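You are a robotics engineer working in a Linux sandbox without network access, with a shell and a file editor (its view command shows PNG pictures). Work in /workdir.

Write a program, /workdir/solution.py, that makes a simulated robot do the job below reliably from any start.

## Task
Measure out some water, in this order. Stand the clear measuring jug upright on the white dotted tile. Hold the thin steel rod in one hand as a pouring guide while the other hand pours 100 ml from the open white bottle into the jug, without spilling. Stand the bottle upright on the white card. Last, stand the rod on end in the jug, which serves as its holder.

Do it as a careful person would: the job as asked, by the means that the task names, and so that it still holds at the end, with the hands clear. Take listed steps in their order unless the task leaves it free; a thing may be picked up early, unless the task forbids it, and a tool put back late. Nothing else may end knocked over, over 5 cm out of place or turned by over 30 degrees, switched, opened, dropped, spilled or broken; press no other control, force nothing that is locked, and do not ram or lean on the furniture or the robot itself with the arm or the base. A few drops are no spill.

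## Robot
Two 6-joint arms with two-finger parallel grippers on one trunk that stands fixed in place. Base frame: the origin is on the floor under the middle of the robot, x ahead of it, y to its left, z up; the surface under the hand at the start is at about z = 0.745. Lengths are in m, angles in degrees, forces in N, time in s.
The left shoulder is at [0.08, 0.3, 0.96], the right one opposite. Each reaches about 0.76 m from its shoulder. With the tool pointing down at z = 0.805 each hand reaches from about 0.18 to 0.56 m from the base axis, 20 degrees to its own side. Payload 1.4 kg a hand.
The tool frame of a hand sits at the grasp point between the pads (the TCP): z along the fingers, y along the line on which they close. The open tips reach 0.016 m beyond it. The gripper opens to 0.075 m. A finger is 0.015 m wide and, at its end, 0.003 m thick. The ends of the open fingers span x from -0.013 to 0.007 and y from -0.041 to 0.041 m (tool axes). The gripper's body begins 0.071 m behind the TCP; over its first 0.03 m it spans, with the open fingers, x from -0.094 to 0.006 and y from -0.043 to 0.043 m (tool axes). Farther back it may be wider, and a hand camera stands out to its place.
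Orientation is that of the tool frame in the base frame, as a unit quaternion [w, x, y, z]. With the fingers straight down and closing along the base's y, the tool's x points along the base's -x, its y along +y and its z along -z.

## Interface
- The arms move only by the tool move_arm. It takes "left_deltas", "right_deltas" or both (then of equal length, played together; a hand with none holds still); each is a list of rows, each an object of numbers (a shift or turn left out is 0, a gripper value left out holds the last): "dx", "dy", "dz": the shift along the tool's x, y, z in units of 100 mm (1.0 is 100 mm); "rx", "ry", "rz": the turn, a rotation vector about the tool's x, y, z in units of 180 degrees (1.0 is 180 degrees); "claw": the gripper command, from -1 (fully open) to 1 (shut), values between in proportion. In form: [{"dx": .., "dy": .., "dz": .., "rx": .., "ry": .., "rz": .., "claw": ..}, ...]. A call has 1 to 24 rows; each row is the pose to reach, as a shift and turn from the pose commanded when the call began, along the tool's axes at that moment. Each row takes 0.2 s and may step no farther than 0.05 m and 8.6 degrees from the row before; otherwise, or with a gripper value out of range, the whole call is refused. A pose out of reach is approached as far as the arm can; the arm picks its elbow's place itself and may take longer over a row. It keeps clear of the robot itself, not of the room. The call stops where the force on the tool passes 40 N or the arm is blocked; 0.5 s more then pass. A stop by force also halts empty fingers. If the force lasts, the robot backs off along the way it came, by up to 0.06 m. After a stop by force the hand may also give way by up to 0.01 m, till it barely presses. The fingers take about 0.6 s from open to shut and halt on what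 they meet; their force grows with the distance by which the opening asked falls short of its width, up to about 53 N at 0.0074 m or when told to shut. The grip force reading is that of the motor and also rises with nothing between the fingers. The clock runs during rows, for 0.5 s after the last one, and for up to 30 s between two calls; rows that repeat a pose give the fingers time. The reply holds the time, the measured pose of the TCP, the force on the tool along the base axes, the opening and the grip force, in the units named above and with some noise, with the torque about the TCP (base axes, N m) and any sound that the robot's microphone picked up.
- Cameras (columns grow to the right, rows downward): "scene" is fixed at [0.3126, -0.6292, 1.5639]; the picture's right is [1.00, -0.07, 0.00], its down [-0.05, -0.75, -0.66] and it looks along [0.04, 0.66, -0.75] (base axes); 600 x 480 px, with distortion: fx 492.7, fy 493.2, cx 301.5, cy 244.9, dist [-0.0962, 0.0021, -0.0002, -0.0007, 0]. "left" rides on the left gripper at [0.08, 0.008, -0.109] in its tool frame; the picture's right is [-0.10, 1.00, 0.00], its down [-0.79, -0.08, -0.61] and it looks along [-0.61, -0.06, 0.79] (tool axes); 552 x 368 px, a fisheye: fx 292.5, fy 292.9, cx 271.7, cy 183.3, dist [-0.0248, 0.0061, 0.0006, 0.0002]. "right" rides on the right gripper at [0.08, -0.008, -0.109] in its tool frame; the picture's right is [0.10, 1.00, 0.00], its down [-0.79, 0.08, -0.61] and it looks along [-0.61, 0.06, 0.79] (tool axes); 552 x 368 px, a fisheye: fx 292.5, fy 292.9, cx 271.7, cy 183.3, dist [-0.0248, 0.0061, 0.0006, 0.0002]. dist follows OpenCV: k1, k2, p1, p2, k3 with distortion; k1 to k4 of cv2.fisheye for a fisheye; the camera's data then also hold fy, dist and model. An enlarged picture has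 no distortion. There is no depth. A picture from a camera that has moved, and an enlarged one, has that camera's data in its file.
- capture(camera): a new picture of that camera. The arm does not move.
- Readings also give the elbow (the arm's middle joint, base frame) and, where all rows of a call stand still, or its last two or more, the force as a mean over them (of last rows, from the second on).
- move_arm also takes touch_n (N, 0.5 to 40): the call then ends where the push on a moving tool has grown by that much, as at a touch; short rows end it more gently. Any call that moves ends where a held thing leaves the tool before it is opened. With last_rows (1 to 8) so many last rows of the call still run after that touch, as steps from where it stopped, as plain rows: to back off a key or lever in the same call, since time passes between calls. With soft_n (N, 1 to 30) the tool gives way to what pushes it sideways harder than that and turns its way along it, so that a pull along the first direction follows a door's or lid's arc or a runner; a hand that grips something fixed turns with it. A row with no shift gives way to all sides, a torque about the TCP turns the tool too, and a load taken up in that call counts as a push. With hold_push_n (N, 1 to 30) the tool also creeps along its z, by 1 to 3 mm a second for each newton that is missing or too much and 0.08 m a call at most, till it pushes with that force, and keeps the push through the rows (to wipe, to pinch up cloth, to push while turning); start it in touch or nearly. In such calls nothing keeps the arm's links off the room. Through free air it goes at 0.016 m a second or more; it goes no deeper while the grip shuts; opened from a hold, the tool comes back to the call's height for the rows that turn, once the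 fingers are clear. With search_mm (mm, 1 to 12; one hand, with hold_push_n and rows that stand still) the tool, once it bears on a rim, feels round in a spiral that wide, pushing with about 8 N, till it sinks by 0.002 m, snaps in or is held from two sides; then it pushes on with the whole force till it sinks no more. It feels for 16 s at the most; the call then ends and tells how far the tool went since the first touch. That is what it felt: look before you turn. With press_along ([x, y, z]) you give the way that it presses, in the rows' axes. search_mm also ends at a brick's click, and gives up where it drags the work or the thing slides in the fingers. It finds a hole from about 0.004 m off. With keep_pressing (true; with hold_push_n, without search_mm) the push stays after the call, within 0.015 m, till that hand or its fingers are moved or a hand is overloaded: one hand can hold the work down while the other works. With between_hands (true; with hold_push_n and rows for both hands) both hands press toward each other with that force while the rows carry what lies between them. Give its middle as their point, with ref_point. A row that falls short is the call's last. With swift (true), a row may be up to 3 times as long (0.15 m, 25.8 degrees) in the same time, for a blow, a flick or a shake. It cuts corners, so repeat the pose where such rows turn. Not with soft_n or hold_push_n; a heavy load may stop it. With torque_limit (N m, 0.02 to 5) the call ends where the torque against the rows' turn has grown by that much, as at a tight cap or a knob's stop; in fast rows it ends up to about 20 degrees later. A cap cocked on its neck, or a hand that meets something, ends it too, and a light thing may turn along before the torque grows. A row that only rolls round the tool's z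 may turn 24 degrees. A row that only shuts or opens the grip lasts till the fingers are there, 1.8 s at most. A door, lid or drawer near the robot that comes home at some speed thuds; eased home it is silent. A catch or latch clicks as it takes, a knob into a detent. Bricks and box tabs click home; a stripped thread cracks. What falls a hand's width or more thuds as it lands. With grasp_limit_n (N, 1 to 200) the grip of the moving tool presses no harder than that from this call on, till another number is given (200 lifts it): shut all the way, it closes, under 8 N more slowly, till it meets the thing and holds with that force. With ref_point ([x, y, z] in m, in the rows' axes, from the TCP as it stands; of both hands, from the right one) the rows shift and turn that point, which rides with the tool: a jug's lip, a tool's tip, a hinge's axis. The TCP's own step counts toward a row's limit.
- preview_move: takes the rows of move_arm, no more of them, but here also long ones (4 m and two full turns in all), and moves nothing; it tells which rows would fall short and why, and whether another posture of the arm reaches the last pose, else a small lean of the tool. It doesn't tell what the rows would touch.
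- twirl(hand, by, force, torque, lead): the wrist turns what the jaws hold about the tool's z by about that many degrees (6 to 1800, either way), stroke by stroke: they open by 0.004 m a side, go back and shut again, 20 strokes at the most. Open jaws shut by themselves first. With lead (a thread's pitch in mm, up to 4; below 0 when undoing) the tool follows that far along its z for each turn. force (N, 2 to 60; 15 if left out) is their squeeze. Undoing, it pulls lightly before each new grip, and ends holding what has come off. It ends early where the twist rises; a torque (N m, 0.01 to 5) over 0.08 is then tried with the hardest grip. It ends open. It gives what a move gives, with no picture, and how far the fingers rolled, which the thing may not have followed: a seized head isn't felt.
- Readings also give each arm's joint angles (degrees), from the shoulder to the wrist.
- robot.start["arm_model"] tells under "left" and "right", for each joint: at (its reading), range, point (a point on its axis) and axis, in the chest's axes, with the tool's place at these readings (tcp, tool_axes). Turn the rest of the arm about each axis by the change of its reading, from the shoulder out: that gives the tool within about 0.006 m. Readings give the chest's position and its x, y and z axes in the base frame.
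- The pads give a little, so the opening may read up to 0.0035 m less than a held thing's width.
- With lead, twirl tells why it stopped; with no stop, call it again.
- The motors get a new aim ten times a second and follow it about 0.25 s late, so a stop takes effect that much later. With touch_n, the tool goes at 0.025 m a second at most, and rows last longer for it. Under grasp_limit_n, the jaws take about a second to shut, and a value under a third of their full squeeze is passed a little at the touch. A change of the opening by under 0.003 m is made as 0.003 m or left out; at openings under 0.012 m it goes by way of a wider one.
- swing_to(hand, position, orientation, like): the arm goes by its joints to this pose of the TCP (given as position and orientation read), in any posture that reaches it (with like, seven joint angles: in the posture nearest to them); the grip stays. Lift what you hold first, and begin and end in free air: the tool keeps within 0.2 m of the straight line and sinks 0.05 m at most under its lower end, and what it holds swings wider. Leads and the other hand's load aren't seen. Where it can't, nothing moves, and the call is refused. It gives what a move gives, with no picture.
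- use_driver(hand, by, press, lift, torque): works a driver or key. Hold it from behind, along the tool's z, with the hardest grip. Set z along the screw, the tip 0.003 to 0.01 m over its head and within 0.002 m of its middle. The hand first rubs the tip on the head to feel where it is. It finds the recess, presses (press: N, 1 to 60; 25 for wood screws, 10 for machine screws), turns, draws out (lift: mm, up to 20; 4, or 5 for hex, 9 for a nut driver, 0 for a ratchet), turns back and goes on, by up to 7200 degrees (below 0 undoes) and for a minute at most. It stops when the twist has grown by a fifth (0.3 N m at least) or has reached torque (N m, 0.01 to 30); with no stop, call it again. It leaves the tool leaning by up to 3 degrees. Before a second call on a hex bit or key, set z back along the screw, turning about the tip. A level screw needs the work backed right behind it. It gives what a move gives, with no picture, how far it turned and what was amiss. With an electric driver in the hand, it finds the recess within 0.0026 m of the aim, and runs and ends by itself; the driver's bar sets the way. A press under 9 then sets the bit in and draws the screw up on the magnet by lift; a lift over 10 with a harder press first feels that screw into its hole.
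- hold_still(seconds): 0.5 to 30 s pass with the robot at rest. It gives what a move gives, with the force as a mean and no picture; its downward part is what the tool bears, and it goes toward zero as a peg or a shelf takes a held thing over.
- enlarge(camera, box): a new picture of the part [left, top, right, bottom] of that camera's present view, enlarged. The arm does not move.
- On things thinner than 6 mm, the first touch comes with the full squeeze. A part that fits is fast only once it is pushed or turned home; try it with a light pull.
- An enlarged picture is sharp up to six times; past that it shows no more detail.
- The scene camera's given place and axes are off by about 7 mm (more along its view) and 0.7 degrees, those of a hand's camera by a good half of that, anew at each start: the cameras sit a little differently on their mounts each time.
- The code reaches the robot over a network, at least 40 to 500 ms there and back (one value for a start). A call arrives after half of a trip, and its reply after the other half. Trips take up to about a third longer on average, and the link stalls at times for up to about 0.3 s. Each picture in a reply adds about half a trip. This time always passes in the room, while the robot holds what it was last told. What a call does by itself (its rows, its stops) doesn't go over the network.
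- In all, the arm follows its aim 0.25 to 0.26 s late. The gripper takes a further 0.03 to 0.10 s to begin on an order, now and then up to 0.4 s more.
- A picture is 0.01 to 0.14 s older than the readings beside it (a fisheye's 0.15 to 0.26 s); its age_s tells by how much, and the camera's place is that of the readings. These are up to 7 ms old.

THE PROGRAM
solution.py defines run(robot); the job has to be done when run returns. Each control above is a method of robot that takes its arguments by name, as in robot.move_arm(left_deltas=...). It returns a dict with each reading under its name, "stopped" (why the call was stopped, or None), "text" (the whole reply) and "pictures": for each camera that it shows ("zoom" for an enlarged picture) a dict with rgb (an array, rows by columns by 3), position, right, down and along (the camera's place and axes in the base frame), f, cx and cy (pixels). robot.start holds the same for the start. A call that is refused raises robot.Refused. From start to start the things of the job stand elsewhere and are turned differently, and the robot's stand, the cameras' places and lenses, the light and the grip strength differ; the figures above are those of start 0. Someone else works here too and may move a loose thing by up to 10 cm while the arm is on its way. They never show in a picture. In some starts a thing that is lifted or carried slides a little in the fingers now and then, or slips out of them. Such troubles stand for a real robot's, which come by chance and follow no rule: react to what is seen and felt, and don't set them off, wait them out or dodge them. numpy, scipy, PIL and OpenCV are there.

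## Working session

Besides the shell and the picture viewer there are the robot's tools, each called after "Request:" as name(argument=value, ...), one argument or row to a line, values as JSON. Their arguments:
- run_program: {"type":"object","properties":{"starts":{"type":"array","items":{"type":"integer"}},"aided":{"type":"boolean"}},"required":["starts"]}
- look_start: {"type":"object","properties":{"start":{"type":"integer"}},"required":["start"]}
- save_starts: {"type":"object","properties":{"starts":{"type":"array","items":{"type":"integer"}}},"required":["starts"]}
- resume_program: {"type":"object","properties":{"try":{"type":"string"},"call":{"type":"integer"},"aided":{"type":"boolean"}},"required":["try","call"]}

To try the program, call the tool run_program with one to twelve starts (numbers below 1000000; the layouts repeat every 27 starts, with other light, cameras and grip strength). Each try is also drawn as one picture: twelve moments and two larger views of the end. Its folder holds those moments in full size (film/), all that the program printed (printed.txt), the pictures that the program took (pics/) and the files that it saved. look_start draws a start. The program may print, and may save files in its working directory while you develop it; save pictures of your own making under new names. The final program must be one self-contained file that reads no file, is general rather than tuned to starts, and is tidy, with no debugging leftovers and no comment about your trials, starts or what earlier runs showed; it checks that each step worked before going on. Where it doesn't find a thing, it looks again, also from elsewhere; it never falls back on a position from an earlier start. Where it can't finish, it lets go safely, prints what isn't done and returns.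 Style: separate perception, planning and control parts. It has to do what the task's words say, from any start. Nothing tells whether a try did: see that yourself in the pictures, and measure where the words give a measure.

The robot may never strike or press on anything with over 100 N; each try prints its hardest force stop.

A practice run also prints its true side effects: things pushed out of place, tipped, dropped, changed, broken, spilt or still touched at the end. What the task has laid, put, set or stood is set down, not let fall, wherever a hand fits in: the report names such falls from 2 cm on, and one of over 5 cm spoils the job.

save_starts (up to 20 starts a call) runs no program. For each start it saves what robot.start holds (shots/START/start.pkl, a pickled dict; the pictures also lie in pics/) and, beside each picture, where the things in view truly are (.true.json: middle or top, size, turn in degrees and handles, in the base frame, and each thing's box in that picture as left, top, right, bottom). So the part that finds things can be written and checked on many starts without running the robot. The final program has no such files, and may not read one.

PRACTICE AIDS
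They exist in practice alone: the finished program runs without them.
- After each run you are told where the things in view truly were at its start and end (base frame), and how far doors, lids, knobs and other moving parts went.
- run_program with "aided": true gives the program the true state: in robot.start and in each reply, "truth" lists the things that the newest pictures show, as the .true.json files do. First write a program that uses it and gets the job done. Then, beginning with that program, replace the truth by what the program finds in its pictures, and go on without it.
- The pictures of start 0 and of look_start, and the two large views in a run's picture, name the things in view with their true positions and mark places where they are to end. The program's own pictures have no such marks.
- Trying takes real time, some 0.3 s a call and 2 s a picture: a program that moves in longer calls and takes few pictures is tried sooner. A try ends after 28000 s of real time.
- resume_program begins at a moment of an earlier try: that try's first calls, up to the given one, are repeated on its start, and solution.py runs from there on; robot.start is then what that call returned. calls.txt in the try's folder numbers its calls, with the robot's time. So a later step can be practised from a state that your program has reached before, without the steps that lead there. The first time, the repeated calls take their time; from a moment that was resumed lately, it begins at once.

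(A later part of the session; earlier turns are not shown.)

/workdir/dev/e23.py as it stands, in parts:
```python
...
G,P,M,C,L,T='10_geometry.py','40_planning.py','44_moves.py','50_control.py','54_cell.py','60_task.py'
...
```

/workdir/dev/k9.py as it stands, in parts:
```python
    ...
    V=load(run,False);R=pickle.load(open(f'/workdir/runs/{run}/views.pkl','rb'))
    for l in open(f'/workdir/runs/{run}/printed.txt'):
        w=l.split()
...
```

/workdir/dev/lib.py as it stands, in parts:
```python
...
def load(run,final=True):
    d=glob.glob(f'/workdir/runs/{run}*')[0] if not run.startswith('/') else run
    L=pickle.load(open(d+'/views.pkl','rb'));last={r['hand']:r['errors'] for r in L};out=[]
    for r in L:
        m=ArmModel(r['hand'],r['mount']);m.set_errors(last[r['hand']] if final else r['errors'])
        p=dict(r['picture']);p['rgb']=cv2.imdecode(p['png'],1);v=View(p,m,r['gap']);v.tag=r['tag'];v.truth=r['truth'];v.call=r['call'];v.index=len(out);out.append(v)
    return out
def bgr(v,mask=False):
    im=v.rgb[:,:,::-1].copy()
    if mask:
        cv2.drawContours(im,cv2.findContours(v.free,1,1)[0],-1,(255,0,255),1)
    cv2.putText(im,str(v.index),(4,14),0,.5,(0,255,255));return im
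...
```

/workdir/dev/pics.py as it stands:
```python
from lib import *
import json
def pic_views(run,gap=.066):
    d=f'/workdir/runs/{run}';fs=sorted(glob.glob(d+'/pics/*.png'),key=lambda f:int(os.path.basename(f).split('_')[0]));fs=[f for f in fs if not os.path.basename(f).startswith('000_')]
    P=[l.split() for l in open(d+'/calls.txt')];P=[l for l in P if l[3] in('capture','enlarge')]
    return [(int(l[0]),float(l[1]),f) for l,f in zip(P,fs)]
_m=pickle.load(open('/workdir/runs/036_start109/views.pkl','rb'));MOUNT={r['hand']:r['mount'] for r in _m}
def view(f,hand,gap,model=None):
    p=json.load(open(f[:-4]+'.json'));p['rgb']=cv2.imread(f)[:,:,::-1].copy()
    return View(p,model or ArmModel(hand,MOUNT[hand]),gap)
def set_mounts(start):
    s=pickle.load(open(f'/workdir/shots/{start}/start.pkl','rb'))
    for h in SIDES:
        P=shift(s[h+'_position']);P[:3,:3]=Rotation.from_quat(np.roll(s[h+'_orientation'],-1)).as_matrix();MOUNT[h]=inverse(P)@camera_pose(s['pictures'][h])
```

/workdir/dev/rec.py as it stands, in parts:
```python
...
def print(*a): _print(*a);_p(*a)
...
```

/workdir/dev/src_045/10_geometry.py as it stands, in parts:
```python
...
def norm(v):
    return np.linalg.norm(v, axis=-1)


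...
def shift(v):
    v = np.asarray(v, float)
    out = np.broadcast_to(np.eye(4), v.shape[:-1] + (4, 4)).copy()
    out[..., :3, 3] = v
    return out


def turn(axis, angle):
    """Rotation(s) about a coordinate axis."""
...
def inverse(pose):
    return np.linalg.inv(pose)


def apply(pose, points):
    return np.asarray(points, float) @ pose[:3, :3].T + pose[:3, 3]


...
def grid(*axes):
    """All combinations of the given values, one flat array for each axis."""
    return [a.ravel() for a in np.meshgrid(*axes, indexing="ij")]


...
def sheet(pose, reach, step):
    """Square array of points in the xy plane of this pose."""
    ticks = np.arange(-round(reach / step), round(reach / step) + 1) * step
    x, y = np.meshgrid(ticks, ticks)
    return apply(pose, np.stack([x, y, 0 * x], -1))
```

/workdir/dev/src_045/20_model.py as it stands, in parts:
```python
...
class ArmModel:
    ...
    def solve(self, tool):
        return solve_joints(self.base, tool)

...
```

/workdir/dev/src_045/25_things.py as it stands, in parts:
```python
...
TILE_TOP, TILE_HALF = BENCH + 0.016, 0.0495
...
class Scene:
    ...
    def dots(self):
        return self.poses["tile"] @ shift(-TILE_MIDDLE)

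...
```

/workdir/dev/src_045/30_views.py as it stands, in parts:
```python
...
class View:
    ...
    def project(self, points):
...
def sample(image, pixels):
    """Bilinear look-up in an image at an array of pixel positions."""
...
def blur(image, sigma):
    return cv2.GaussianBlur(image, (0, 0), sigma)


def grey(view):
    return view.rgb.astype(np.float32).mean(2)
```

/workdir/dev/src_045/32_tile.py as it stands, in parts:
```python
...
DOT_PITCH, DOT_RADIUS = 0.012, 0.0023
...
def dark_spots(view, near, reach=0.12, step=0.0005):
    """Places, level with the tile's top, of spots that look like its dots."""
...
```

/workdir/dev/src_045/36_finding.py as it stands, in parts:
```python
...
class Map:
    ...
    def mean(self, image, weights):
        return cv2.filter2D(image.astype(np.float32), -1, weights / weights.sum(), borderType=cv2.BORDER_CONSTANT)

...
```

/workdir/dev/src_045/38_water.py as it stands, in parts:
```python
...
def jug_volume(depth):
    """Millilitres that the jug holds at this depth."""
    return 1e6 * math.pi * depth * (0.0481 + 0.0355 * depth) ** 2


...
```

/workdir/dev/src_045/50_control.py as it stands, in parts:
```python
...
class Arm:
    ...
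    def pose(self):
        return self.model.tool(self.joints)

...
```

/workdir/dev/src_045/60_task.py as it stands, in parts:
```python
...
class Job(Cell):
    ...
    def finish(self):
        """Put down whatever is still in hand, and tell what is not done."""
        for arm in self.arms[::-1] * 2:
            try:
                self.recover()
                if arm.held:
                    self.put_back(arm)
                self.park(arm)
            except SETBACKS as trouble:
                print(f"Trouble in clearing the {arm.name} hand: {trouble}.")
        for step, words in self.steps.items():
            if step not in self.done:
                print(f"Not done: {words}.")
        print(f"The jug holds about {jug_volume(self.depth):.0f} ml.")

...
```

View /workdir/dev/a.png

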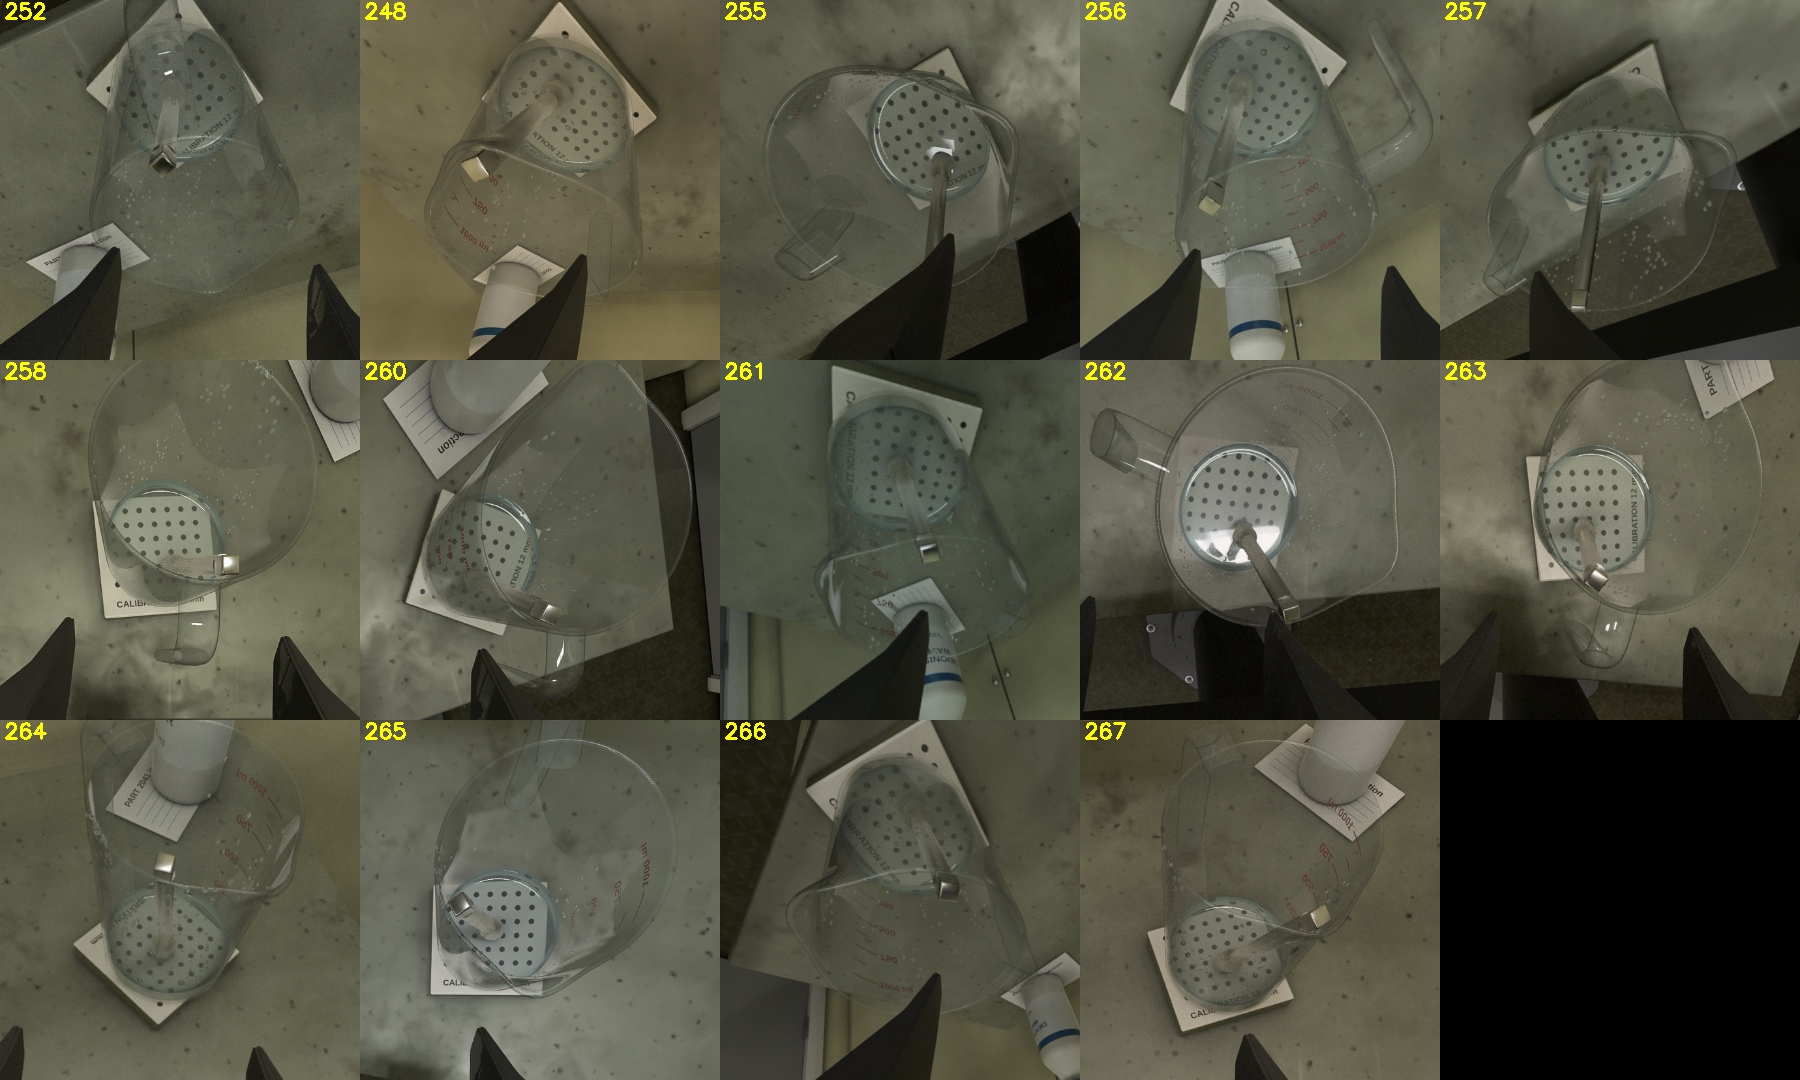

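View /workdir/runs/046_start264/film.png

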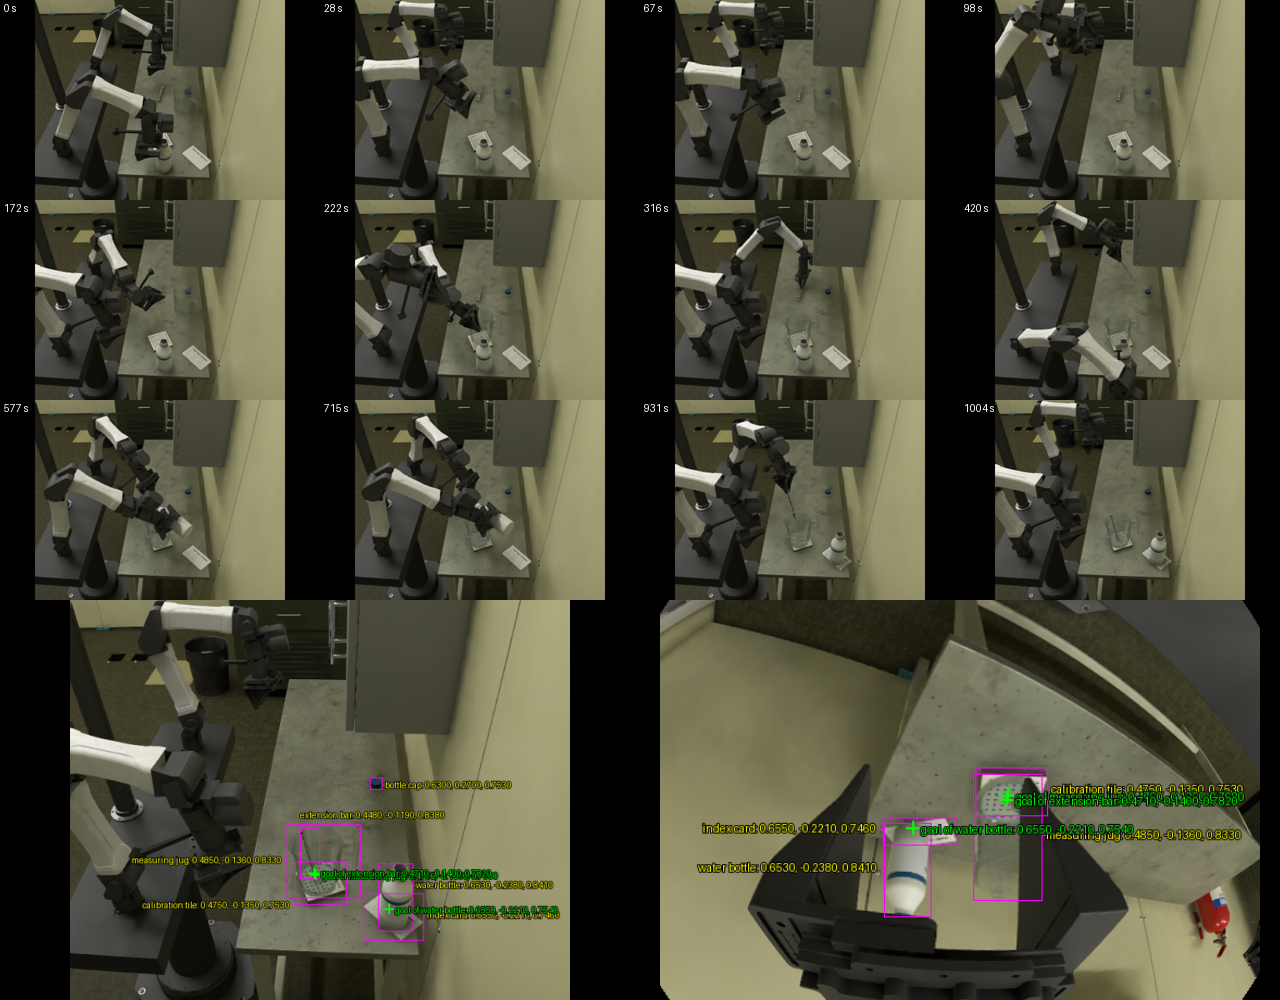

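```bash
cd /workdir/dev; cat ../src/32_tile.py | sed -n 1,70p; sed -n 1,99p ../src/30_views.py; grep -n "JUG_\|TILE_" ../src/25_things.py | head -30
```

```text
# ======================================================================================
# Perception: the tile
# ======================================================================================

DOT_PITCH, DOT_RADIUS = 0.012, 0.0023
TILE_DOTS = np.array([[(i - 3) * DOT_PITCH, (j - 2.5) * DOT_PITCH, 0] for i in range(7) for j in range(6)])
TILE_MIDDLE = np.array([0, -0.0085, 0])  # from the middle of the dots, towards the lettering


def dark_spots(view, near, reach=0.12, step=0.0005):
    """Places, level with the tile's top, of spots that look like its dots."""
    points = sheet(shift([near[0], near[1], TILE_TOP]), reach, step)
    pixels = view.project(points)
    light = blur(np.log(sample(grey(view), pixels) + 10), 0.7 * DOT_RADIUS / step)
    xx, yy, xy = (cv2.Sobel(light, cv2.CV_32F, *order, scale=0.25) for order in ((2, 0), (0, 2), (1, 1)))
    strength = ((xx + yy) / 2 - np.hypot((xx - yy) / 2, xy)) * (DOT_RADIUS / step) ** 2
    peaks = (strength == cv2.dilate(strength, np.ones((13, 13)))) & (strength > 0.03) & view.usable(pixels)
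    return points[peaks][np.argsort(-strength[peaks])[:150]]


def dot_lattice(spots):
    """Places of all of TILE_DOTS, up to a half turn, if enough of the spots lie in that pattern."""
    places = spots[:, :2]
    apart = norm(places[:, None] - places)
    for seed in np.argsort(np.abs(np.sort(apart, 1)[:, 1:5] - DOT_PITCH).sum(1))[:15]:
        steps = places[np.argsort(apart[seed])[1:5]] - places[seed]
        areas = steps[0, 0] * steps[:, 1] - steps[0, 1] * steps[:, 0]
        if not 0.6 < areas.max() / DOT_PITCH ** 2 < 1.6:
            continue
        cells = (places - places[seed]) @ np.linalg.inv(np.array([steps[0], steps[areas.argmax()]]))
        for reach, slack in ((1, 0.25), (2, 0.25), (3, 0.15), (6, 0.12), (6, 0.1)):
            whole = np.round(cells)
            fits = (np.abs(cells - whole).max(1) < slack) & (np.abs(whole).max(1) <= reach)
            mapping = cv2.findHomography(places[fits], whole[fits])[0] if fits.sum() >= 6 else None
            if mapping is None:
                break
            cells = cv2.perspectiveTransform(places[None], mapping)[0]
        else:
            pattern = TILE_DOTS[:, :2] / DOT_PITCH + [3, 2.5]
            trials = np.array([turned + [i, j] for turned in (pattern, pattern[:, ::-1] * [-1, 1])
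                               for i in range(-6, 7) for j in range(-6, 7)])
            counts = (norm(trials[:, :, None] - whole[fits]) < 0.1).any(2).sum(1)
            second, best = np.argsort(counts)[-2:]
            if counts[best] >= max(30, counts[second] + 3):
                found = cv2.perspectiveTransform(trials[best][None], np.linalg.inv(mapping))[0]
                return np.c_[found, spots[0, 2] + 0 * found[:, 0]]
    return None


def dot_offsets(image, pixels_of):
    """How far each dot lies from where it is expected, and how dark it is against the tile.

    pixels_of gives the pixels at which points in the frame of the dots are expected.
    """
    window = sheet(np.eye(4), 0.0048, 0.0003).reshape(-1, 3)
    window = window[norm(window) < 0.0048]
    rim = norm(window) > 0.0038
    plane = np.c_[window[:, :2], np.ones(len(window))]
    light = sample(image, pixels_of(TILE_DOTS[:, None] + window))
    dark = 1 - light / np.maximum(light[:, rim] @ np.linalg.pinv(plane[rim]).T @ plane.T, 1)
    depth = np.percentile(dark, 93, axis=1, keepdims=True)
    weight = np.clip(dark / np.maximum(depth, 1e-3), 0.25, 0.75) - 0.25 + 1e-9
    offsets = weight @ window / weight.sum(1, keepdims=True)
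    inside = norm(window - offsets[:, None]) < DOT_RADIUS
    is_round = np.abs(2 * weight - inside).sum(1) < 0.5 * inside.sum(1)
    return offsets, np.where(is_round, depth[:, 0], 0)


def pose_from_dots(view, dots, pixels):
    flat = view.normalised(pixels)
# ======================================================================================
# Perception: pictures
# ======================================================================================

def gripper_outlines(gap):
    """Convex pieces of the gripper that its own camera sees, in the tool frame."""
    pieces = [[(x, y, z) for x in (-0.094, 0.006) for y in (-0.047, 0.047) for z in (-0.1, -0.069)]]
    for side in (-1, 1):
        shape = [(0.006, 0, 0.016), (-0.008, 0, 0.016), (0.006, 0.005, 0.016), (0.006, 0.011, -0.012),
                 (0.006, 0.027, -0.048), (0.006, 0.028, -0.07), (0.006, -0.001, -0.07), (-0.05, -0.001, -0.04)]
        pieces.append([(x, side * (gap / 2 + y), z) for x, y, z in shape])
    return [np.array(piece) for piece in pieces]


class View:
    """A picture from a hand's camera, with the camera's true pose."""

    def __init__(self, picture, model, gap):
        self.rgb = picture["rgb"]
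        self.size = np.array(self.rgb.shape[1::-1])
        self.focal = np.array([picture["f"], picture.get("fy", picture["f"])])
        self.centre = np.array([picture["cx"], picture["cy"]])
        self.fisheye = np.array(picture["dist"], float) if picture.get("model") == "fisheye" else None
        self.model, self.gap, self.fields = model, gap, {}
        self.read_tool = camera_pose(picture) @ inverse(model.read_mount)
        self.locate()

    def locate(self):
        self.tool = self.model.tool(self.model.true_joints(self.read_tool))
        self.pose = self.tool @ self.model.mount
        self.eye = self.pose[:3, 3]
        self.free = np.ones(self.rgb.shape[:2], np.uint8)
        for piece in gripper_outlines(self.gap):
            self.hide(apply(self.tool, piece), 0.002)

    def hide(self, points, margin=0.0):
        """Mark the convex outline of these points as not to be used."""
        pixels = self.project(points)
        if np.isfinite(pixels).all():
            outline = cv2.convexHull(np.clip(pixels, -5000, 5000).astype(np.int32))
            width = round(2 * margin * self.focal[0] / norm(points.mean(0) - self.eye))
            cv2.fillConvexPoly(self.free, outline, 0)
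            cv2.polylines(self.free, [outline], True, 0, max(1, min(width, 100)))

    def project(self, points):
        local = (np.asarray(points, float) - self.eye) @ self.pose[:3, :3]
        if self.fisheye is None:
            scale = 1 / np.where(local[..., 2] > 0.005, local[..., 2], np.nan)
        else:
            off_axis = norm(local[..., :2]) + 1e-12
            angle = np.arctan2(off_axis, local[..., 2])
            scale = angle * np.polyval([*self.fisheye[::-1], 1], np.minimum(angle, 1.6) ** 2) / off_axis
        return self.centre + self.focal * local[..., :2] * scale[..., None]

    def normalised(self, pixels):
        flat = (np.asarray(pixels, float).reshape(-1, 2) - self.centre) / self.focal
        if self.fisheye is None:
            return flat
        return cv2.fisheye.undistortPoints(flat[:, None], np.eye(3), self.fisheye)[:, 0]

    def usable(self, pixels):
        inside = ((pixels >= 1) & (pixels <= self.size - 2)).all(-1)
        if self.fisheye is not None:
            inside &= norm(pixels - self.centre) < 1.02 * self.focal[0]
        index = np.where(inside[..., None], pixels + 0.5, 0).astype(int)
        return inside & (self.free[index[..., 1], index[..., 0]] > 0)

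    def box_round(self, points):
        """Square part of this picture that holds the points, as far as they are in it."""
        pixels = np.clip(self.project(points), 0, self.size)
        low, high = np.nanmin(pixels, 0), np.nanmax(pixels, 0)
        side = int(np.clip((high - low).max(), self.size[0] / 6, self.size[1]))
        corner = np.clip((low + high - side) / 2, 0, self.size - side).astype(int)
        return [int(v) for v in (*corner, *(corner + side))]


def camera_pose(picture):
    pose = shift(picture["position"])
    pose[:3, :3] = Rotation.from_matrix(np.array([picture["right"], picture["down"], picture["along"]]).T).as_matrix()
    return pose


def sample(image, pixels):
    """Bilinear look-up in an image at an array of pixel positions."""
    flat = np.nan_to_num(pixels, nan=-1.0).astype(np.float32).reshape(-1, 2)
    count = len(flat)
    flat = np.pad(flat, ((0, 1024 - count % 1024), (0, 0))).reshape(-1, 1024, 2)
    values = cv2.remap(image, flat, None, cv2.INTER_LINEAR, borderMode=cv2.BORDER_REPLICATE)
    return values.reshape((-1,) + image.shape[2:])[:count].reshape(pixels.shape[:-1] + image.shape[2:])


def blur(image, sigma):
    return cv2.GaussianBlur(image, (0, 0), sigma)


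def grey(view):
    return view.rgb.astype(np.float32).mean(2)


6:TILE_TOP, TILE_HALF = BENCH + 0.016, 0.0495
12:JUG_HEIGHT, JUG_FLOOR, JUG_FOOT, JUG_RIM = 0.145, 0.003, 0.0495, 0.06
13:JUG_TAPER = math.atan2(JUG_RIM - JUG_FOOT, JUG_HEIGHT)
14:JUG_OUTLINE = np.array([(0, 0), (JUG_FOOT, 0), (JUG_RIM, JUG_HEIGHT)])
15:JUG_FITTINGS = np.array([(-0.06, 0, 0.136, 0.012), (0.068, 0, 0.133, 0.011), (0.082, 0, 0.133, 0.011)]
30:    return JUG_FOOT + height * math.tan(JUG_TAPER)
33:JUG_BALLS = np.vstack([JUG_FITTINGS, [(*point, 0.012) for z in (0.012, 0.05, 0.09, 0.133)
35:HEIGHTS = {"jug": JUG_HEIGHT, "bottle": BOTTLE_HEIGHT, "rod": ROD_LENGTH}
36:BALLS = {"jug": JUG_BALLS, "bottle": BOTTLE_BALLS, "rod": ROD_BALLS}
49:    return shift(place + JUG_FLOOR * UP) @ turn(Z, bearing) @ tipped
77:        return self.poses["tile"] @ shift(-TILE_MIDDLE)
85:        over_tile = np.abs(apply(inverse(self["tile"]), points)[..., :2]).max(-1, keepdims=True) < TILE_HALF
86:        return np.concatenate([points[..., :2], np.where(over_tile, TILE_TOP, BENCH)], -1)
91:        off = local - np.clip(local, -TILE_HALF, TILE_HALF)
92:        leans = (name == "jug") & (0 < norm(off)) & (norm(off) < JUG_FOOT - 0.004)
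93:        lean = leans * np.arcsin((TILE_TOP - BENCH) / (norm(off) + JUG_FOOT))
94:        heel = turn(Z, yaw_of(self["tile"]) + np.arctan2(off[..., 1], off[..., 0])) @ shift([JUG_FOOT, 0, 0])
```

```bash
cd /workdir/dev; export OMP_NUM_THREADS=1 OPENBLAS_NUM_THREADS=1; grep -i -h "weigh\|holds about\|true" ../runs/040_start*/printed.txt | cut -c1-160 | head -30; cat > q102.py <<'EOF'
from pics import *
from scipy.optimize import brentq, least_squares as lsq
def sequences(run):
    V=pic_views(run);out=[]
    for k in range(len(V)-4):
        if all('zoom' in V[k+j][2] for j in range(5)) and V[k+4][0]-V[k][0]==4 and 'zoom' not in V[k-1][2]:
            p0=np.array(json.load(open(V[k][2][:-4]+'.json'))['position']);seq=[]
            for c,t,f in V[k:]:
                if 'zoom' in f:
                    if norm(np.array(json.load(open(f[:-4]+'.json'))['position'])-p0)>.006: break
                    seq.append(f)
            out.append(seq)
    return out
def plane(v):
    ray=v.pose[:3,2]+ v.pose[:3,:2]@((v.size/2-v.centre)/v.focal);near=v.eye+ray*(TILE_TOP-v.eye[2])/ray[2]
    S=dark_spots(v,near,.07);P=S[:,:2];D=norm(P[:,None]-P);best=None
    for seed in np.argsort(np.abs(np.sort(D,1)[:,1:5]-DOT_PITCH).sum(1))[:15]:
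        st=P[np.argsort(D[seed])[1:5]]-P[seed];ar=st[0,0]*st[:,1]-st[0,1]*st[:,0]
        if not .6<ar.max()/DOT_PITCH**2<1.6: continue
        cells=(P-P[seed])@np.linalg.inv(np.array([st[0],st[ar.argmax()]]))
        for reach,slack in((1,.25),(2,.25),(3,.15),(6,.1),(6,.08)):
            W=np.round(cells);ok=(np.abs(cells-W).max(1)<slack)&(np.abs(W).max(1)<=reach)
            if ok.sum()<6: break
            A=np.linalg.lstsq(np.c_[P[ok],np.ones(ok.sum())],W[ok],rcond=None)[0];cells=np.c_[P,np.ones(len(P))]@A
        else:
            if best is None or ok.sum()>len(best[0]): best=(W[ok],S[ok])
    W,S=best;obj=np.c_[W*DOT_PITCH,0*W[:,0]]
    im=grey(v);win=sheet(np.eye(4),.0042,.0002).reshape(-1,3);win=win[norm(win)<.0042]
    for _ in range(2):
        L=sample(im,v.project(S[:,None]+win));lo,hi=np.percentile(L,[8,85],axis=1)[...,None];w=np.clip((hi-L)/(hi-lo),.3,.7)-.3+1e-9;S=S+w@win/w.sum(1,keepdims=True)
    # keep the arm's reading of the tilt as a weak prior
    A=np.linalg.lstsq(np.c_[obj[:,:2],np.ones(len(obj))],S[:,:2],rcond=None)[0];T0=shift([*A[2],TILE_TOP])@turn(Z,math.atan2(A[0,1],A[0,0]))
    px=v.project(S)
    def T(x): 
        R=np.eye(4);R[:3,:3]=Rotation.from_rotvec(x[:3]).as_matrix();return T0@shift(x[3:])@R
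    r=lsq(lambda x:np.r_[(v.project(apply(T(x),obj))-px).ravel()/.25,x[:2]/.05],np.zeros(6),loss='cauchy')
    return T(r.x),obj
def waterline(v,T,c0):
    im=v.rgb.astype(np.float32);col=blur(np.log(im[...,1]+im[...,2]+10)-np.log(im[...,0]+5),1.5);c=c0.copy();A=np.radians(np.arange(0,360,3));r=.0515
    for span,tol in((.014,.0006),(.003,.0004),(.0015,.0003)):
        R=r+np.arange(-span,span,.0001);U=np.c_[np.cos(A),np.sin(A),0*A]
        s=np.mean([sample(col,v.project(apply(T,c+R[None,:,None]*np.c_[np.cos(A+e),np.sin(A+e),0*A][:,None]))) for e in np.radians([-1,0,1])],0)
        g=-np.gradient(s,axis=1);k=g.argmax(1);P=(c+R[k][:,None]*U)[:,:2];best=None;rng=np.random.default_rng(0)
        for _ in range(1500):
            Q=P[rng.choice(len(P),3,replace=False)]
            try: x=np.linalg.solve(np.c_[2*Q,np.ones(3)],(Q**2).sum(1))
            except Exception: continue
            rr=math.sqrt(max(x[2]+x[:2]@x[:2],0));ok=np.abs(norm(P-x[:2])-rr)<tol
            if .046<rr<.056 and (best is None or ok.sum()>best.sum()): best=ok
        x=np.linalg.lstsq(np.c_[2*P[best],np.ones(best.sum())],(P[best]**2).sum(1),rcond=None)[0];c=np.r_[x[:2],0];r=math.sqrt(x[2]+x[:2]@x[:2])
    return c,r,P[best]
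ims=[]
for run in sys.argv[1:]:
    try:
        Q=sequences(run);Q=[q for q in Q if len(q)>6];seq=Q[-1] if not run.startswith('040') else Q[0]
        v0=view(seq[0],'left',.011);T,obj=plane(v0);res=[]
        for f in seq[-3:]:
            v=view(f,'left',.011);h=apply(inverse(T),v.eye)[2]
            ray=v.pose[:3,2]+v.pose[:3,:2]@((v.size/2-v.centre)/v.focal);c0=apply(inverse(T),v.eye+ray*(T[2,3]-v.eye[2])/ray[2])*[1,1,0]
            c,r,P=waterline(v,T,c0)
            d=brentq(lambda d:(.0481+.071*d)*h/(h-d-.003)-r,-.05,.08);res.append(jug_volume(d))
        v.index=run[-3:];im=dots(bgr(v),v,apply(T,np.c_[P,0*P[:,0]]));ims.append(cv2.resize(im,(360,360)))
        est=[l for l in open(f'/workdir/runs/{run}/printed.txt') if 'holds about' in l]
        print(run,len(Q),'dots',len(obj),'edge',len(P),f'h {h:.3f} r {r*1e3:.2f}','ml',np.round(res),est[0].split()[-2] if est else '',flush=True)
    except Exception as e: print(run,'ERR',repr(e))
while len(ims)%5: ims.append(ims[0]*0)
cv2.imwrite('a.png',np.vstack([np.hstack(ims[i:i+5]) for i in range(0,len(ims),5)]))
EOF
cd ../runs; R=$(ls -d 040_* 045_* 046_*); cd ../dev; time python q102.py $R
```

```text
The jug holds about 99 ml.
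The jug holds about 99 ml.
The jug holds about 99 ml.
The jug holds about 100 ml.
The jug holds about 99 ml.
The jug holds about 98 ml.
The jug holds about 99 ml.
The jug holds about 98 ml.
040_start222 1 dots 41 edge 36 h 0.341 r 54.35 ml [ 53.   8. 189.] 99
040_start224 1 dots 39 edge 35 h 0.331 r 50.38 ml [171. -61.  60.] 99
040_start226 1 dots 42 edge 38 h 0.327 r 49.11 ml [33. 15. 18.] 99
040_start228 1 dots 39 edge 38 h 0.328 r 51.93 ml [226. 111. 109.] 100
040_start233 1 dots 40 edge 33 h 0.336 r 54.34 ml [199.  95. 186.] 99
040_start235 1 dots 42 edge 97 h 0.352 r 51.23 ml [91. 90. 92.] 98
040_start236 1 dots 42 edge 35 h 0.330 r 49.97 ml [-73. -67.  47.] 99
040_start238 1 dots 40 edge 32 h 0.325 r 49.47 ml [-81. -48.  30.] 98
045_start248 1 dots 44 edge 34 h 0.328 r 51.97 ml [145.  96. 110.] 100
045_start251 1 dots 42 edge 36 h 0.349 r 53.85 ml [ 94. 126. 176.] 98
045_start252 1 dots 37 edge 104 h 0.350 r 51.45 ml [100.  99.  99.] 99
045_start255 1 dots 42 edge 38 h 0.345 r 48.89 ml [-19. 131.  12.] 99
045_start256 1 dots 41 edge 33 h 0.338 r 50.07 ml [-12. 100.  51.] 98
045_start257 1 dots 42 edge 102 h 0.359 r 51.36 ml [98. 99. 98.] 99
045_start258 1 dots 40 edge 41 h 0.337 r 48.98 ml [12. 12. 15.] 99
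045_start259 2 dots 39 edge 100 h 0.350 r 51.62 ml [103. 105. 105.] 105
046_start260 2 dots 39 edge 96 h 0.349 r 51.30 ml [94. 94. 94.] 98
046_start261 1 dots 42 edge 96 h 0.334 r 51.47 ml [100.  96.  96.] 101
046_start262 1 dots 42 edge 109 h 0.358 r 51.27 ml [95. 94. 95.] 98
046_start263 1 dots 40 edge 106 h 0.336 r 51.52 ml [97. 98. 98.] 99
046_start264 1 dots 43 edge 98 h 0.311 r 51.80 ml [101. 100. 100.] 101
046_start265 1 dots 40 edge 107 h 0.308 r 51.76 ml [-55.  98.  98.] 99
046_start266 1 dots 41 edge 36 h 0.344 r 51.52 ml [ 45.  75. 100.] 99
046_start267 1 dots 43 edge 99 h 0.321 r 51.52 ml [96. 95. 94.] 99
real	0m16.569s
user	0m14.710s
sys	0m0.395s
```

View /workdir/dev/a.png

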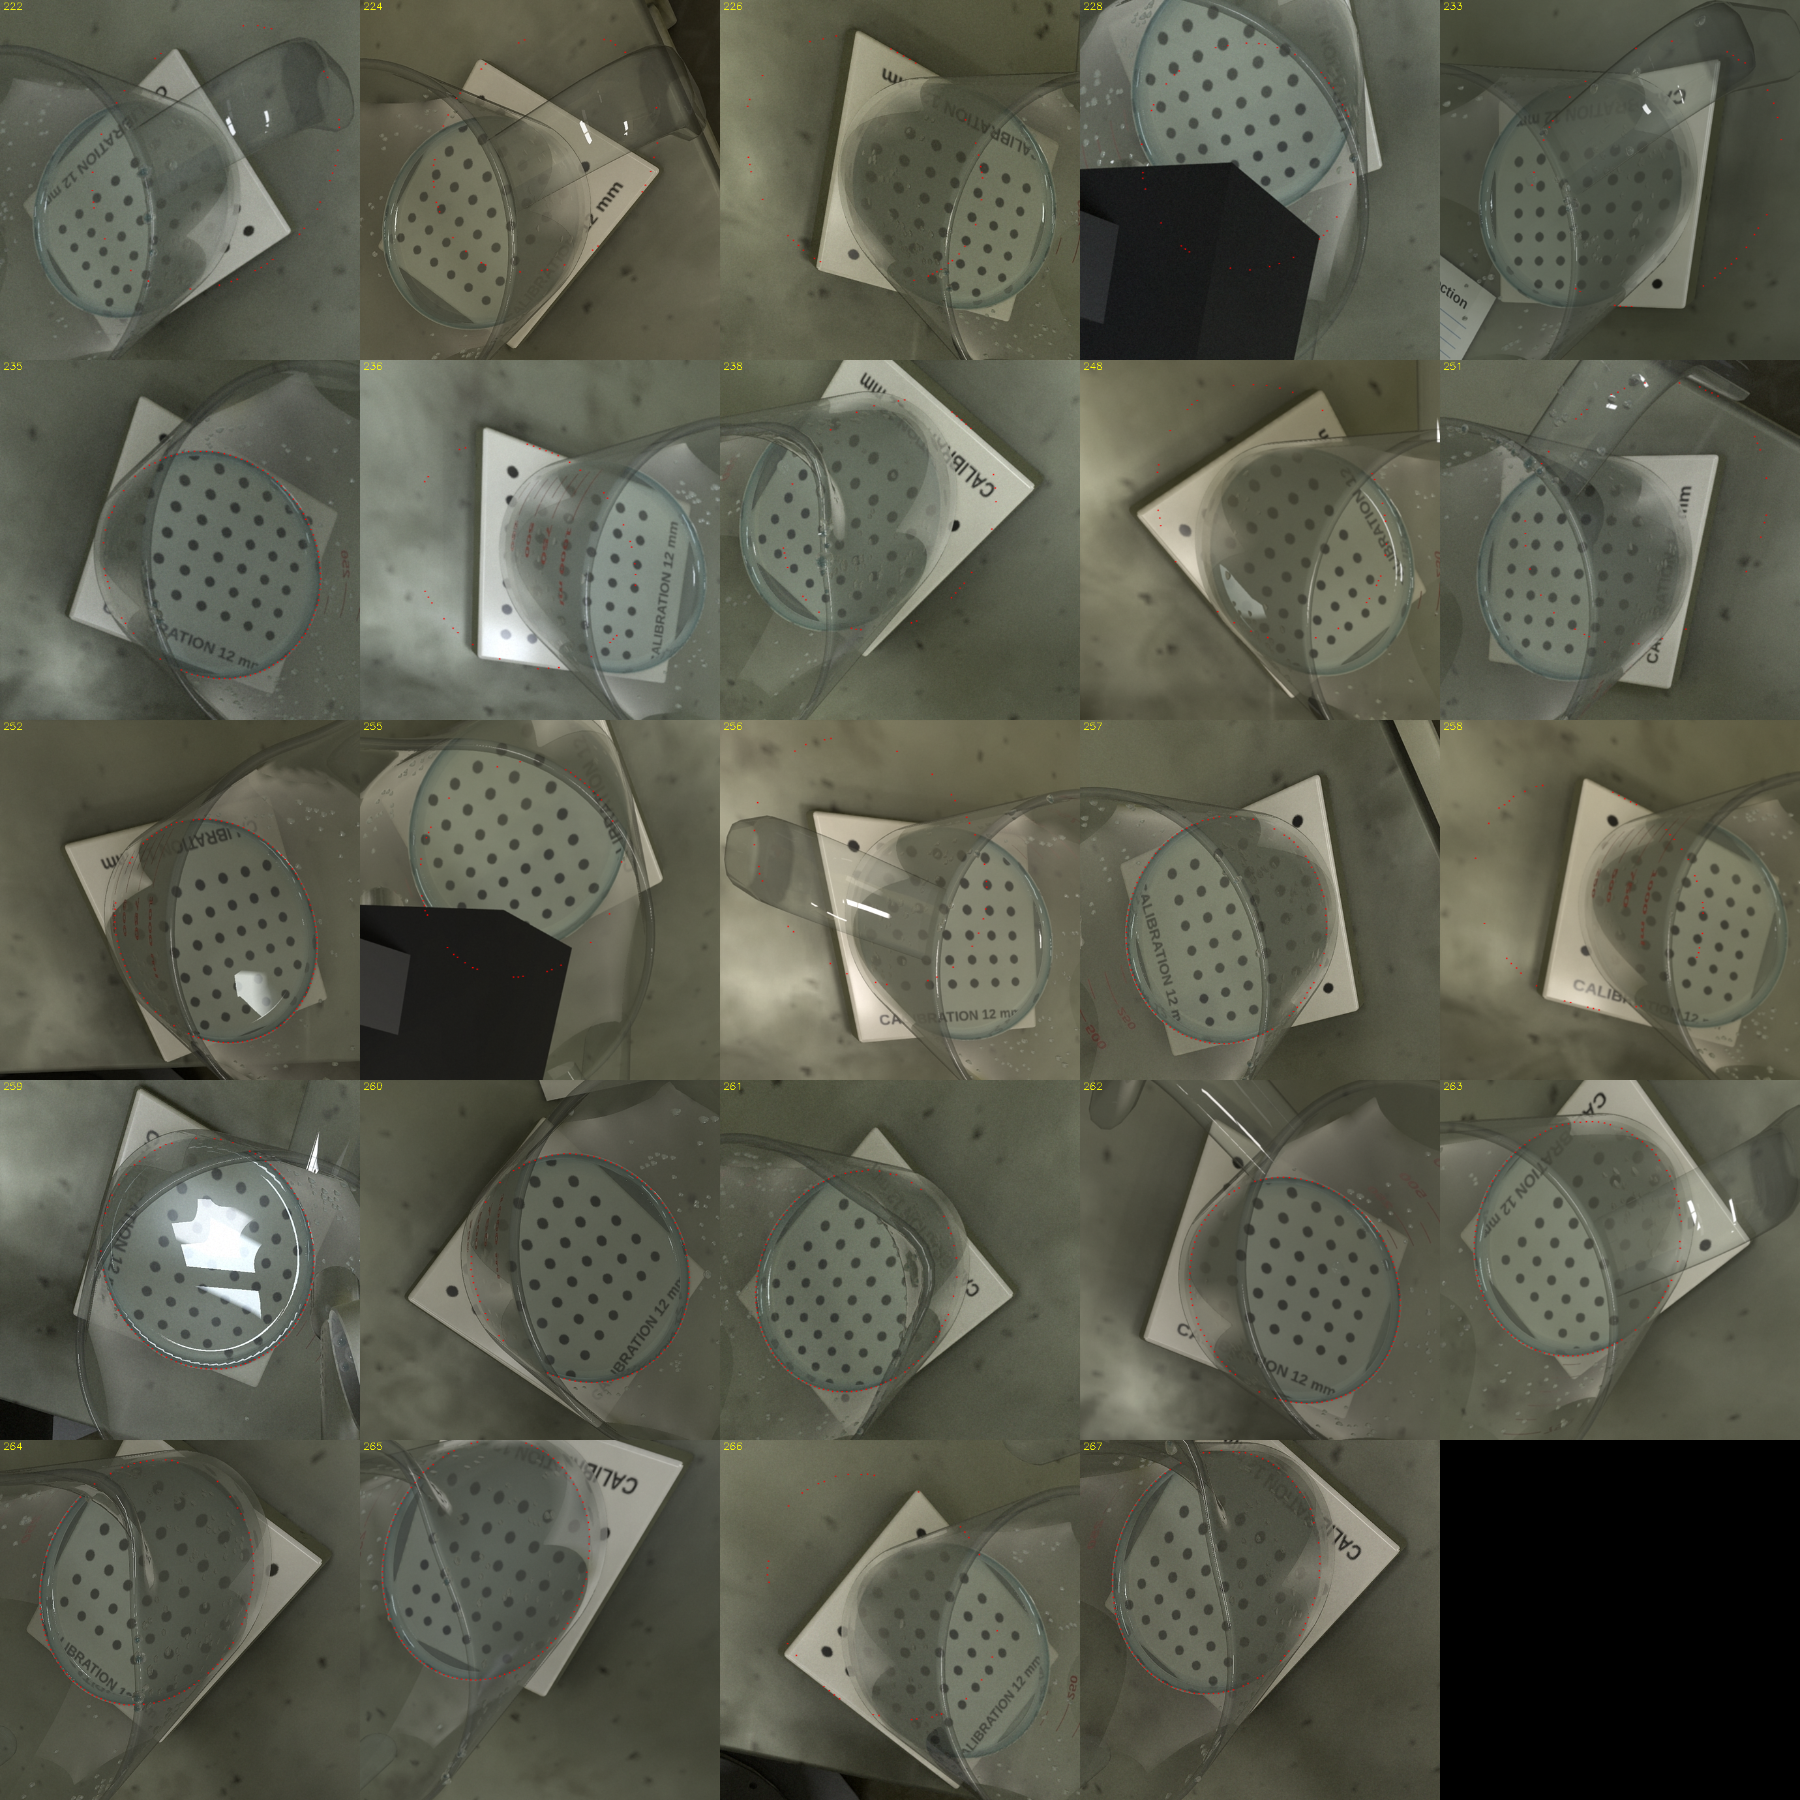

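```bash
cd /workdir/dev; export OMP_NUM_THREADS=1 OPENBLAS_NUM_THREADS=1; python - <<'EOF'
s=open('q102.py').read()
s=s.replace("""    for span,tol in((.014,.0006)""","XX").replace("""    for span,tol in ((.014,.0006),(.003,.0004),(.0015,.0003)):""","""    gx,gy=grid(np.arange(-.035,.035,.0007),np.arange(-.035,.035,.0007));C=c0+np.c_[gx,gy,0*gx];U=np.c_[np.cos(A),np.sin(A),0*A][::2];soft=blur(col,3)
    sc=np.clip(sample(soft,v.project(apply(T,C[:,None]+.0502*U)))-sample(soft,v.project(apply(T,C[:,None]+.0528*U))),-.03,.03).mean(1);c=C[sc.argmax()]
    for span,tol in ((.003,.0004),(.0015,.0003)):""")
open('q102.py','w').write(s)
EOF
cd ../runs; R=$(ls -d 040_* 045_* 046_*); cd ../dev; time python q102.py $R; grep -h -i "weigh\|spill" ../runs/040_start*/log.txt | cut -c1-140 | head -20
```

```text
[621 t1042 v243] weigh
[586 t988 v228] weigh
[529 t993 v199] weigh
[566 t1174 v220] weigh
[700 t1209 v286] weigh
[810 t1440 v325] weigh
[604 t1111 v235] weigh
[522 t862 v200] weigh  File "/workdir/dev/q102.py", line 40
    XX,(.003,.0004),(.0015,.0003)):
                                 ^
SyntaxError: unmatched ')'

real	0m0.031s
user	0m0.023s
sys	0m0.008s
```

View /workdir/dev/a.png

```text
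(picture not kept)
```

```bash
cd /workdir/dev; export OMP_NUM_THREADS=1 OPENBLAS_NUM_THREADS=1; python - <<'EOF'
s=open('q102.py').read()
s=s.replace("""XX,(.003,.0004),(.0015,.0003)):""","""    gx,gy=grid(np.arange(-.035,.035,.0007),np.arange(-.035,.035,.0007));C=c0+np.c_[gx,gy,0*gx];U=np.c_[np.cos(A),np.sin(A),0*A][::2];soft=blur(col,3)
    sc=np.clip(sample(soft,v.project(apply(T,C[:,None]+.0502*U)))-sample(soft,v.project(apply(T,C[:,None]+.0528*U))),-.03,.03).mean(1);c=C[sc.argmax()]
    for span,tol in ((.003,.0004),(.0015,.0003)):""")
open('q102.py','w').write(s)
EOF
cd ../runs; R=$(ls -d 040_* 045_* 046_*); cd ../dev; time python q102.py $R
```

```text
040_start222 1 dots 41 edge 91 h 0.341 r 51.36 ml [95. 96. 94.] 99
040_start224 1 dots 39 edge 97 h 0.331 r 51.71 ml [102. 103. 102.] 99
040_start226 1 dots 42 edge 98 h 0.327 r 51.66 ml [100.  98. 100.] 99
040_start228 1 dots 39 edge 68 h 0.328 r 51.51 ml [96. 94. 96.] 100
040_start233 1 dots 40 edge 106 h 0.336 r 51.44 ml [95. 95. 95.] 99
040_start235 1 dots 42 edge 99 h 0.352 r 51.23 ml [91. 91. 92.] 98
040_start236 1 dots 42 edge 33 h 0.330 r 49.58 ml [110.  54.  34.] 99
040_start238 1 dots 40 edge 100 h 0.325 r 51.64 ml [99. 99. 99.] 98
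045_start248 1 dots 44 edge 111 h 0.328 r 51.53 ml [96. 96. 96.] 100
045_start251 1 dots 42 edge 88 h 0.349 r 51.34 ml [95. 97. 95.] 98
045_start252 1 dots 37 edge 102 h 0.350 r 51.46 ml [98. 99. 99.] 99
045_start255 1 dots 42 edge 88 h 0.345 r 51.43 ml [97. 95. 97.] 99
045_start256 1 dots 41 edge 104 h 0.338 r 51.50 ml [96. 97. 98.] 98
045_start257 1 dots 42 edge 102 h 0.359 r 51.37 ml [98. 98. 99.] 99
045_start258 1 dots 40 edge 42 h 0.337 r 51.44 ml [68. 66. 95.] 99
045_start259 2 dots 39 edge 99 h 0.350 r 51.65 ml [104. 103. 105.] 105
046_start260 2 dots 39 edge 98 h 0.349 r 51.26 ml [95. 93. 93.] 98
046_start261 1 dots 42 edge 93 h 0.334 r 51.38 ml [100.  95.  93.] 101
046_start262 1 dots 42 edge 108 h 0.358 r 51.28 ml [95. 96. 95.] 98
046_start263 1 dots 40 edge 109 h 0.336 r 51.52 ml [97. 98. 98.] 99
046_start264 1 dots 43 edge 99 h 0.311 r 51.81 ml [100. 100. 100.] 101
046_start265 1 dots 40 edge 32 h 0.308 r 50.29 ml [39. 98. 53.] 99
046_start266 1 dots 41 edge 95 h 0.344 r 51.51 ml [99. 96. 99.] 99
046_start267 1 dots 43 edge 97 h 0.321 r 51.55 ml [96. 96. 95.] 99
real	0m17.715s
user	0m16.334s
sys	0m1.271s
```

```bash
cd /workdir/dev; export OMP_NUM_THREADS=1 OPENBLAS_NUM_THREADS=1; python - <<'EOF'
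s=open('q102.py').read()
s=s.replace("def waterline(v,T,c0):","def waterline(v,T,c0):\n    return max((waterline1(v,T,c0,k) for k in range(6)),key=lambda e:len(e[2]))\ndef waterline1(v,T,c0,skip):")
s=s.replace(";c=C[sc.argmax()]","\n    for _ in range(skip): sc[norm(C-C[sc.argmax()])<.003]=-1\n    c=C[sc.argmax()]")
open('q102.py','w').write(s)
EOF
time python q102.py 045_start258 046_start265 040_start236 046_start260 046_start261; cd ..; md5sum solution.py dev/final_v4.py; cat src/[0-6]*.py | md5sum; grep -n -i "open(\|import \|print(\|truth\|pickle\|start [0-9]\|TODO\|debug\|trial\|earlier run" solution.py | cut -c1-150; sed -n 1,25p solution.py
```

```text
045_start258 1 dots 40 edge 42 h 0.337 r 51.44 ml [116.  23.  95.] 99
046_start265 1 dots 40 edge 40 h 0.308 r 50.17 ml [32. 98. 50.] 99
040_start236 1 dots 42 edge 36 h 0.330 r 50.57 ml [61. 81. 66.] 99
046_start260 2 dots 39 edge 99 h 0.349 r 51.32 ml [95. 93. 94.] 98
046_start261 1 dots 42 edge 95 h 0.334 r 51.38 ml [100.  96.  93.] 101
f81766bba6c5f002ec2ecaf42c2add88  solution.py
f81766bba6c5f002ec2ecaf42c2add88  dev/final_v4.py
f81766bba6c5f002ec2ecaf42c2add88  -
6:import math
7:from dataclasses import dataclass, field
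9:import cv2
10:import numpy as np
11:from scipy import ndimage
12:from scipy.optimize import least_squares
13:from scipy.spatial.transform import Rotation
524:            trials = np.array([turned + [i, j] for turned in (pattern, pattern[:, ::-1] * [-1, 1])
526:            counts = (norm(trials[:, :, None] - whole[fits]) < 0.1).any(2).sum(1)
529:                found = cv2.perspectiveTransform(trials[best][None], np.linalg.inv(mapping))[0]
680:        trials = RANDOM.multivariate_normal(middle, spread, count)
681:        scores = outline_score(shape, poses(trials), views, blur_size) - caution * (trials ** 2).sum(1)
682:        best = trials[np.argsort(-scores)[:count // 8]]
2300:                print(f"Trouble in {self.steps[step]}: {trouble}.")
2313:                print(f"Trouble in clearing the {arm.name} hand: {trouble}.")
2316:                print(f"Not done: {words}.")
2317:        print(f"The jug holds about {jug_volume(self.depth):.0f} ml.")
"""Measure 100 ml of water into a jug, with a steel rod as a pouring guide.

Parts: geometry, arm model, perception, planning, control, and the job itself.
Lengths are in metres and angles in radians; poses are 4 x 4 matrices in the base frame.
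"""
import math
from dataclasses import dataclass, field

import cv2
import numpy as np
from scipy import ndimage
from scipy.optimize import least_squares
from scipy.spatial.transform import Rotation

rad = np.radians
RANDOM = np.random.default_rng(0)


class Trouble(Exception):
    """A step did not work out."""


SETBACKS = (Trouble, ValueError)  # a fit raises the latter where the pictures give it nothing to go by


real	0m18.016s
user	0m17.216s
sys	0m1.069s
```

```bash
cd /workdir/dev; export OMP_NUM_THREADS=1 OPENBLAS_NUM_THREADS=1; sed -i 's/c,r,P=waterline(v,T,c0)/c,r,P=waterline(v,T,obj.mean(0))/; s/np.arange(-.035,.035,.0007),np.arange(-.035,.035,.0007)/np.arange(-.02,.02,.0007),np.arange(-.02,.02,.0007)/' q102.py; cd ../runs; R=$(ls -d 045_* 046_*); cd ../dev; python q102.py $R
```

```text
045_start248 1 dots 44 edge 115 h 0.328 r 51.54 ml [97. 96. 96.] 100
045_start251 1 dots 42 edge 92 h 0.349 r 51.32 ml [96. 97. 94.] 98
045_start252 1 dots 37 edge 106 h 0.350 r 51.47 ml [ 99. 100. 100.] 99
045_start255 1 dots 42 edge 88 h 0.345 r 51.42 ml [97. 95. 97.] 99
045_start256 1 dots 41 edge 108 h 0.338 r 51.49 ml [96. 97. 97.] 98
045_start257 1 dots 42 edge 104 h 0.359 r 51.39 ml [98. 99. 99.] 99
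045_start258 1 dots 40 edge 92 h 0.337 r 51.71 ml [106. 107. 104.] 99
045_start259 2 dots 39 edge 102 h 0.350 r 51.66 ml [103. 104. 106.] 105
046_start260 2 dots 39 edge 99 h 0.349 r 51.31 ml [95. 94. 94.] 98
046_start261 1 dots 42 edge 96 h 0.334 r 51.41 ml [99. 96. 94.] 101
046_start262 1 dots 42 edge 108 h 0.358 r 51.28 ml [95. 95. 95.] 98
046_start263 1 dots 40 edge 113 h 0.336 r 51.49 ml [97. 98. 97.] 99
046_start264 1 dots 43 edge 98 h 0.311 r 51.82 ml [101. 100. 100.] 101
046_start265 1 dots 40 edge 106 h 0.308 r 51.74 ml [97. 97. 97.] 99
046_start266 1 dots 41 edge 99 h 0.344 r 51.54 ml [ 97.  96. 100.] 99
046_start267 1 dots 43 edge 100 h 0.321 r 51.52 ml [96. 95. 94.] 99
```

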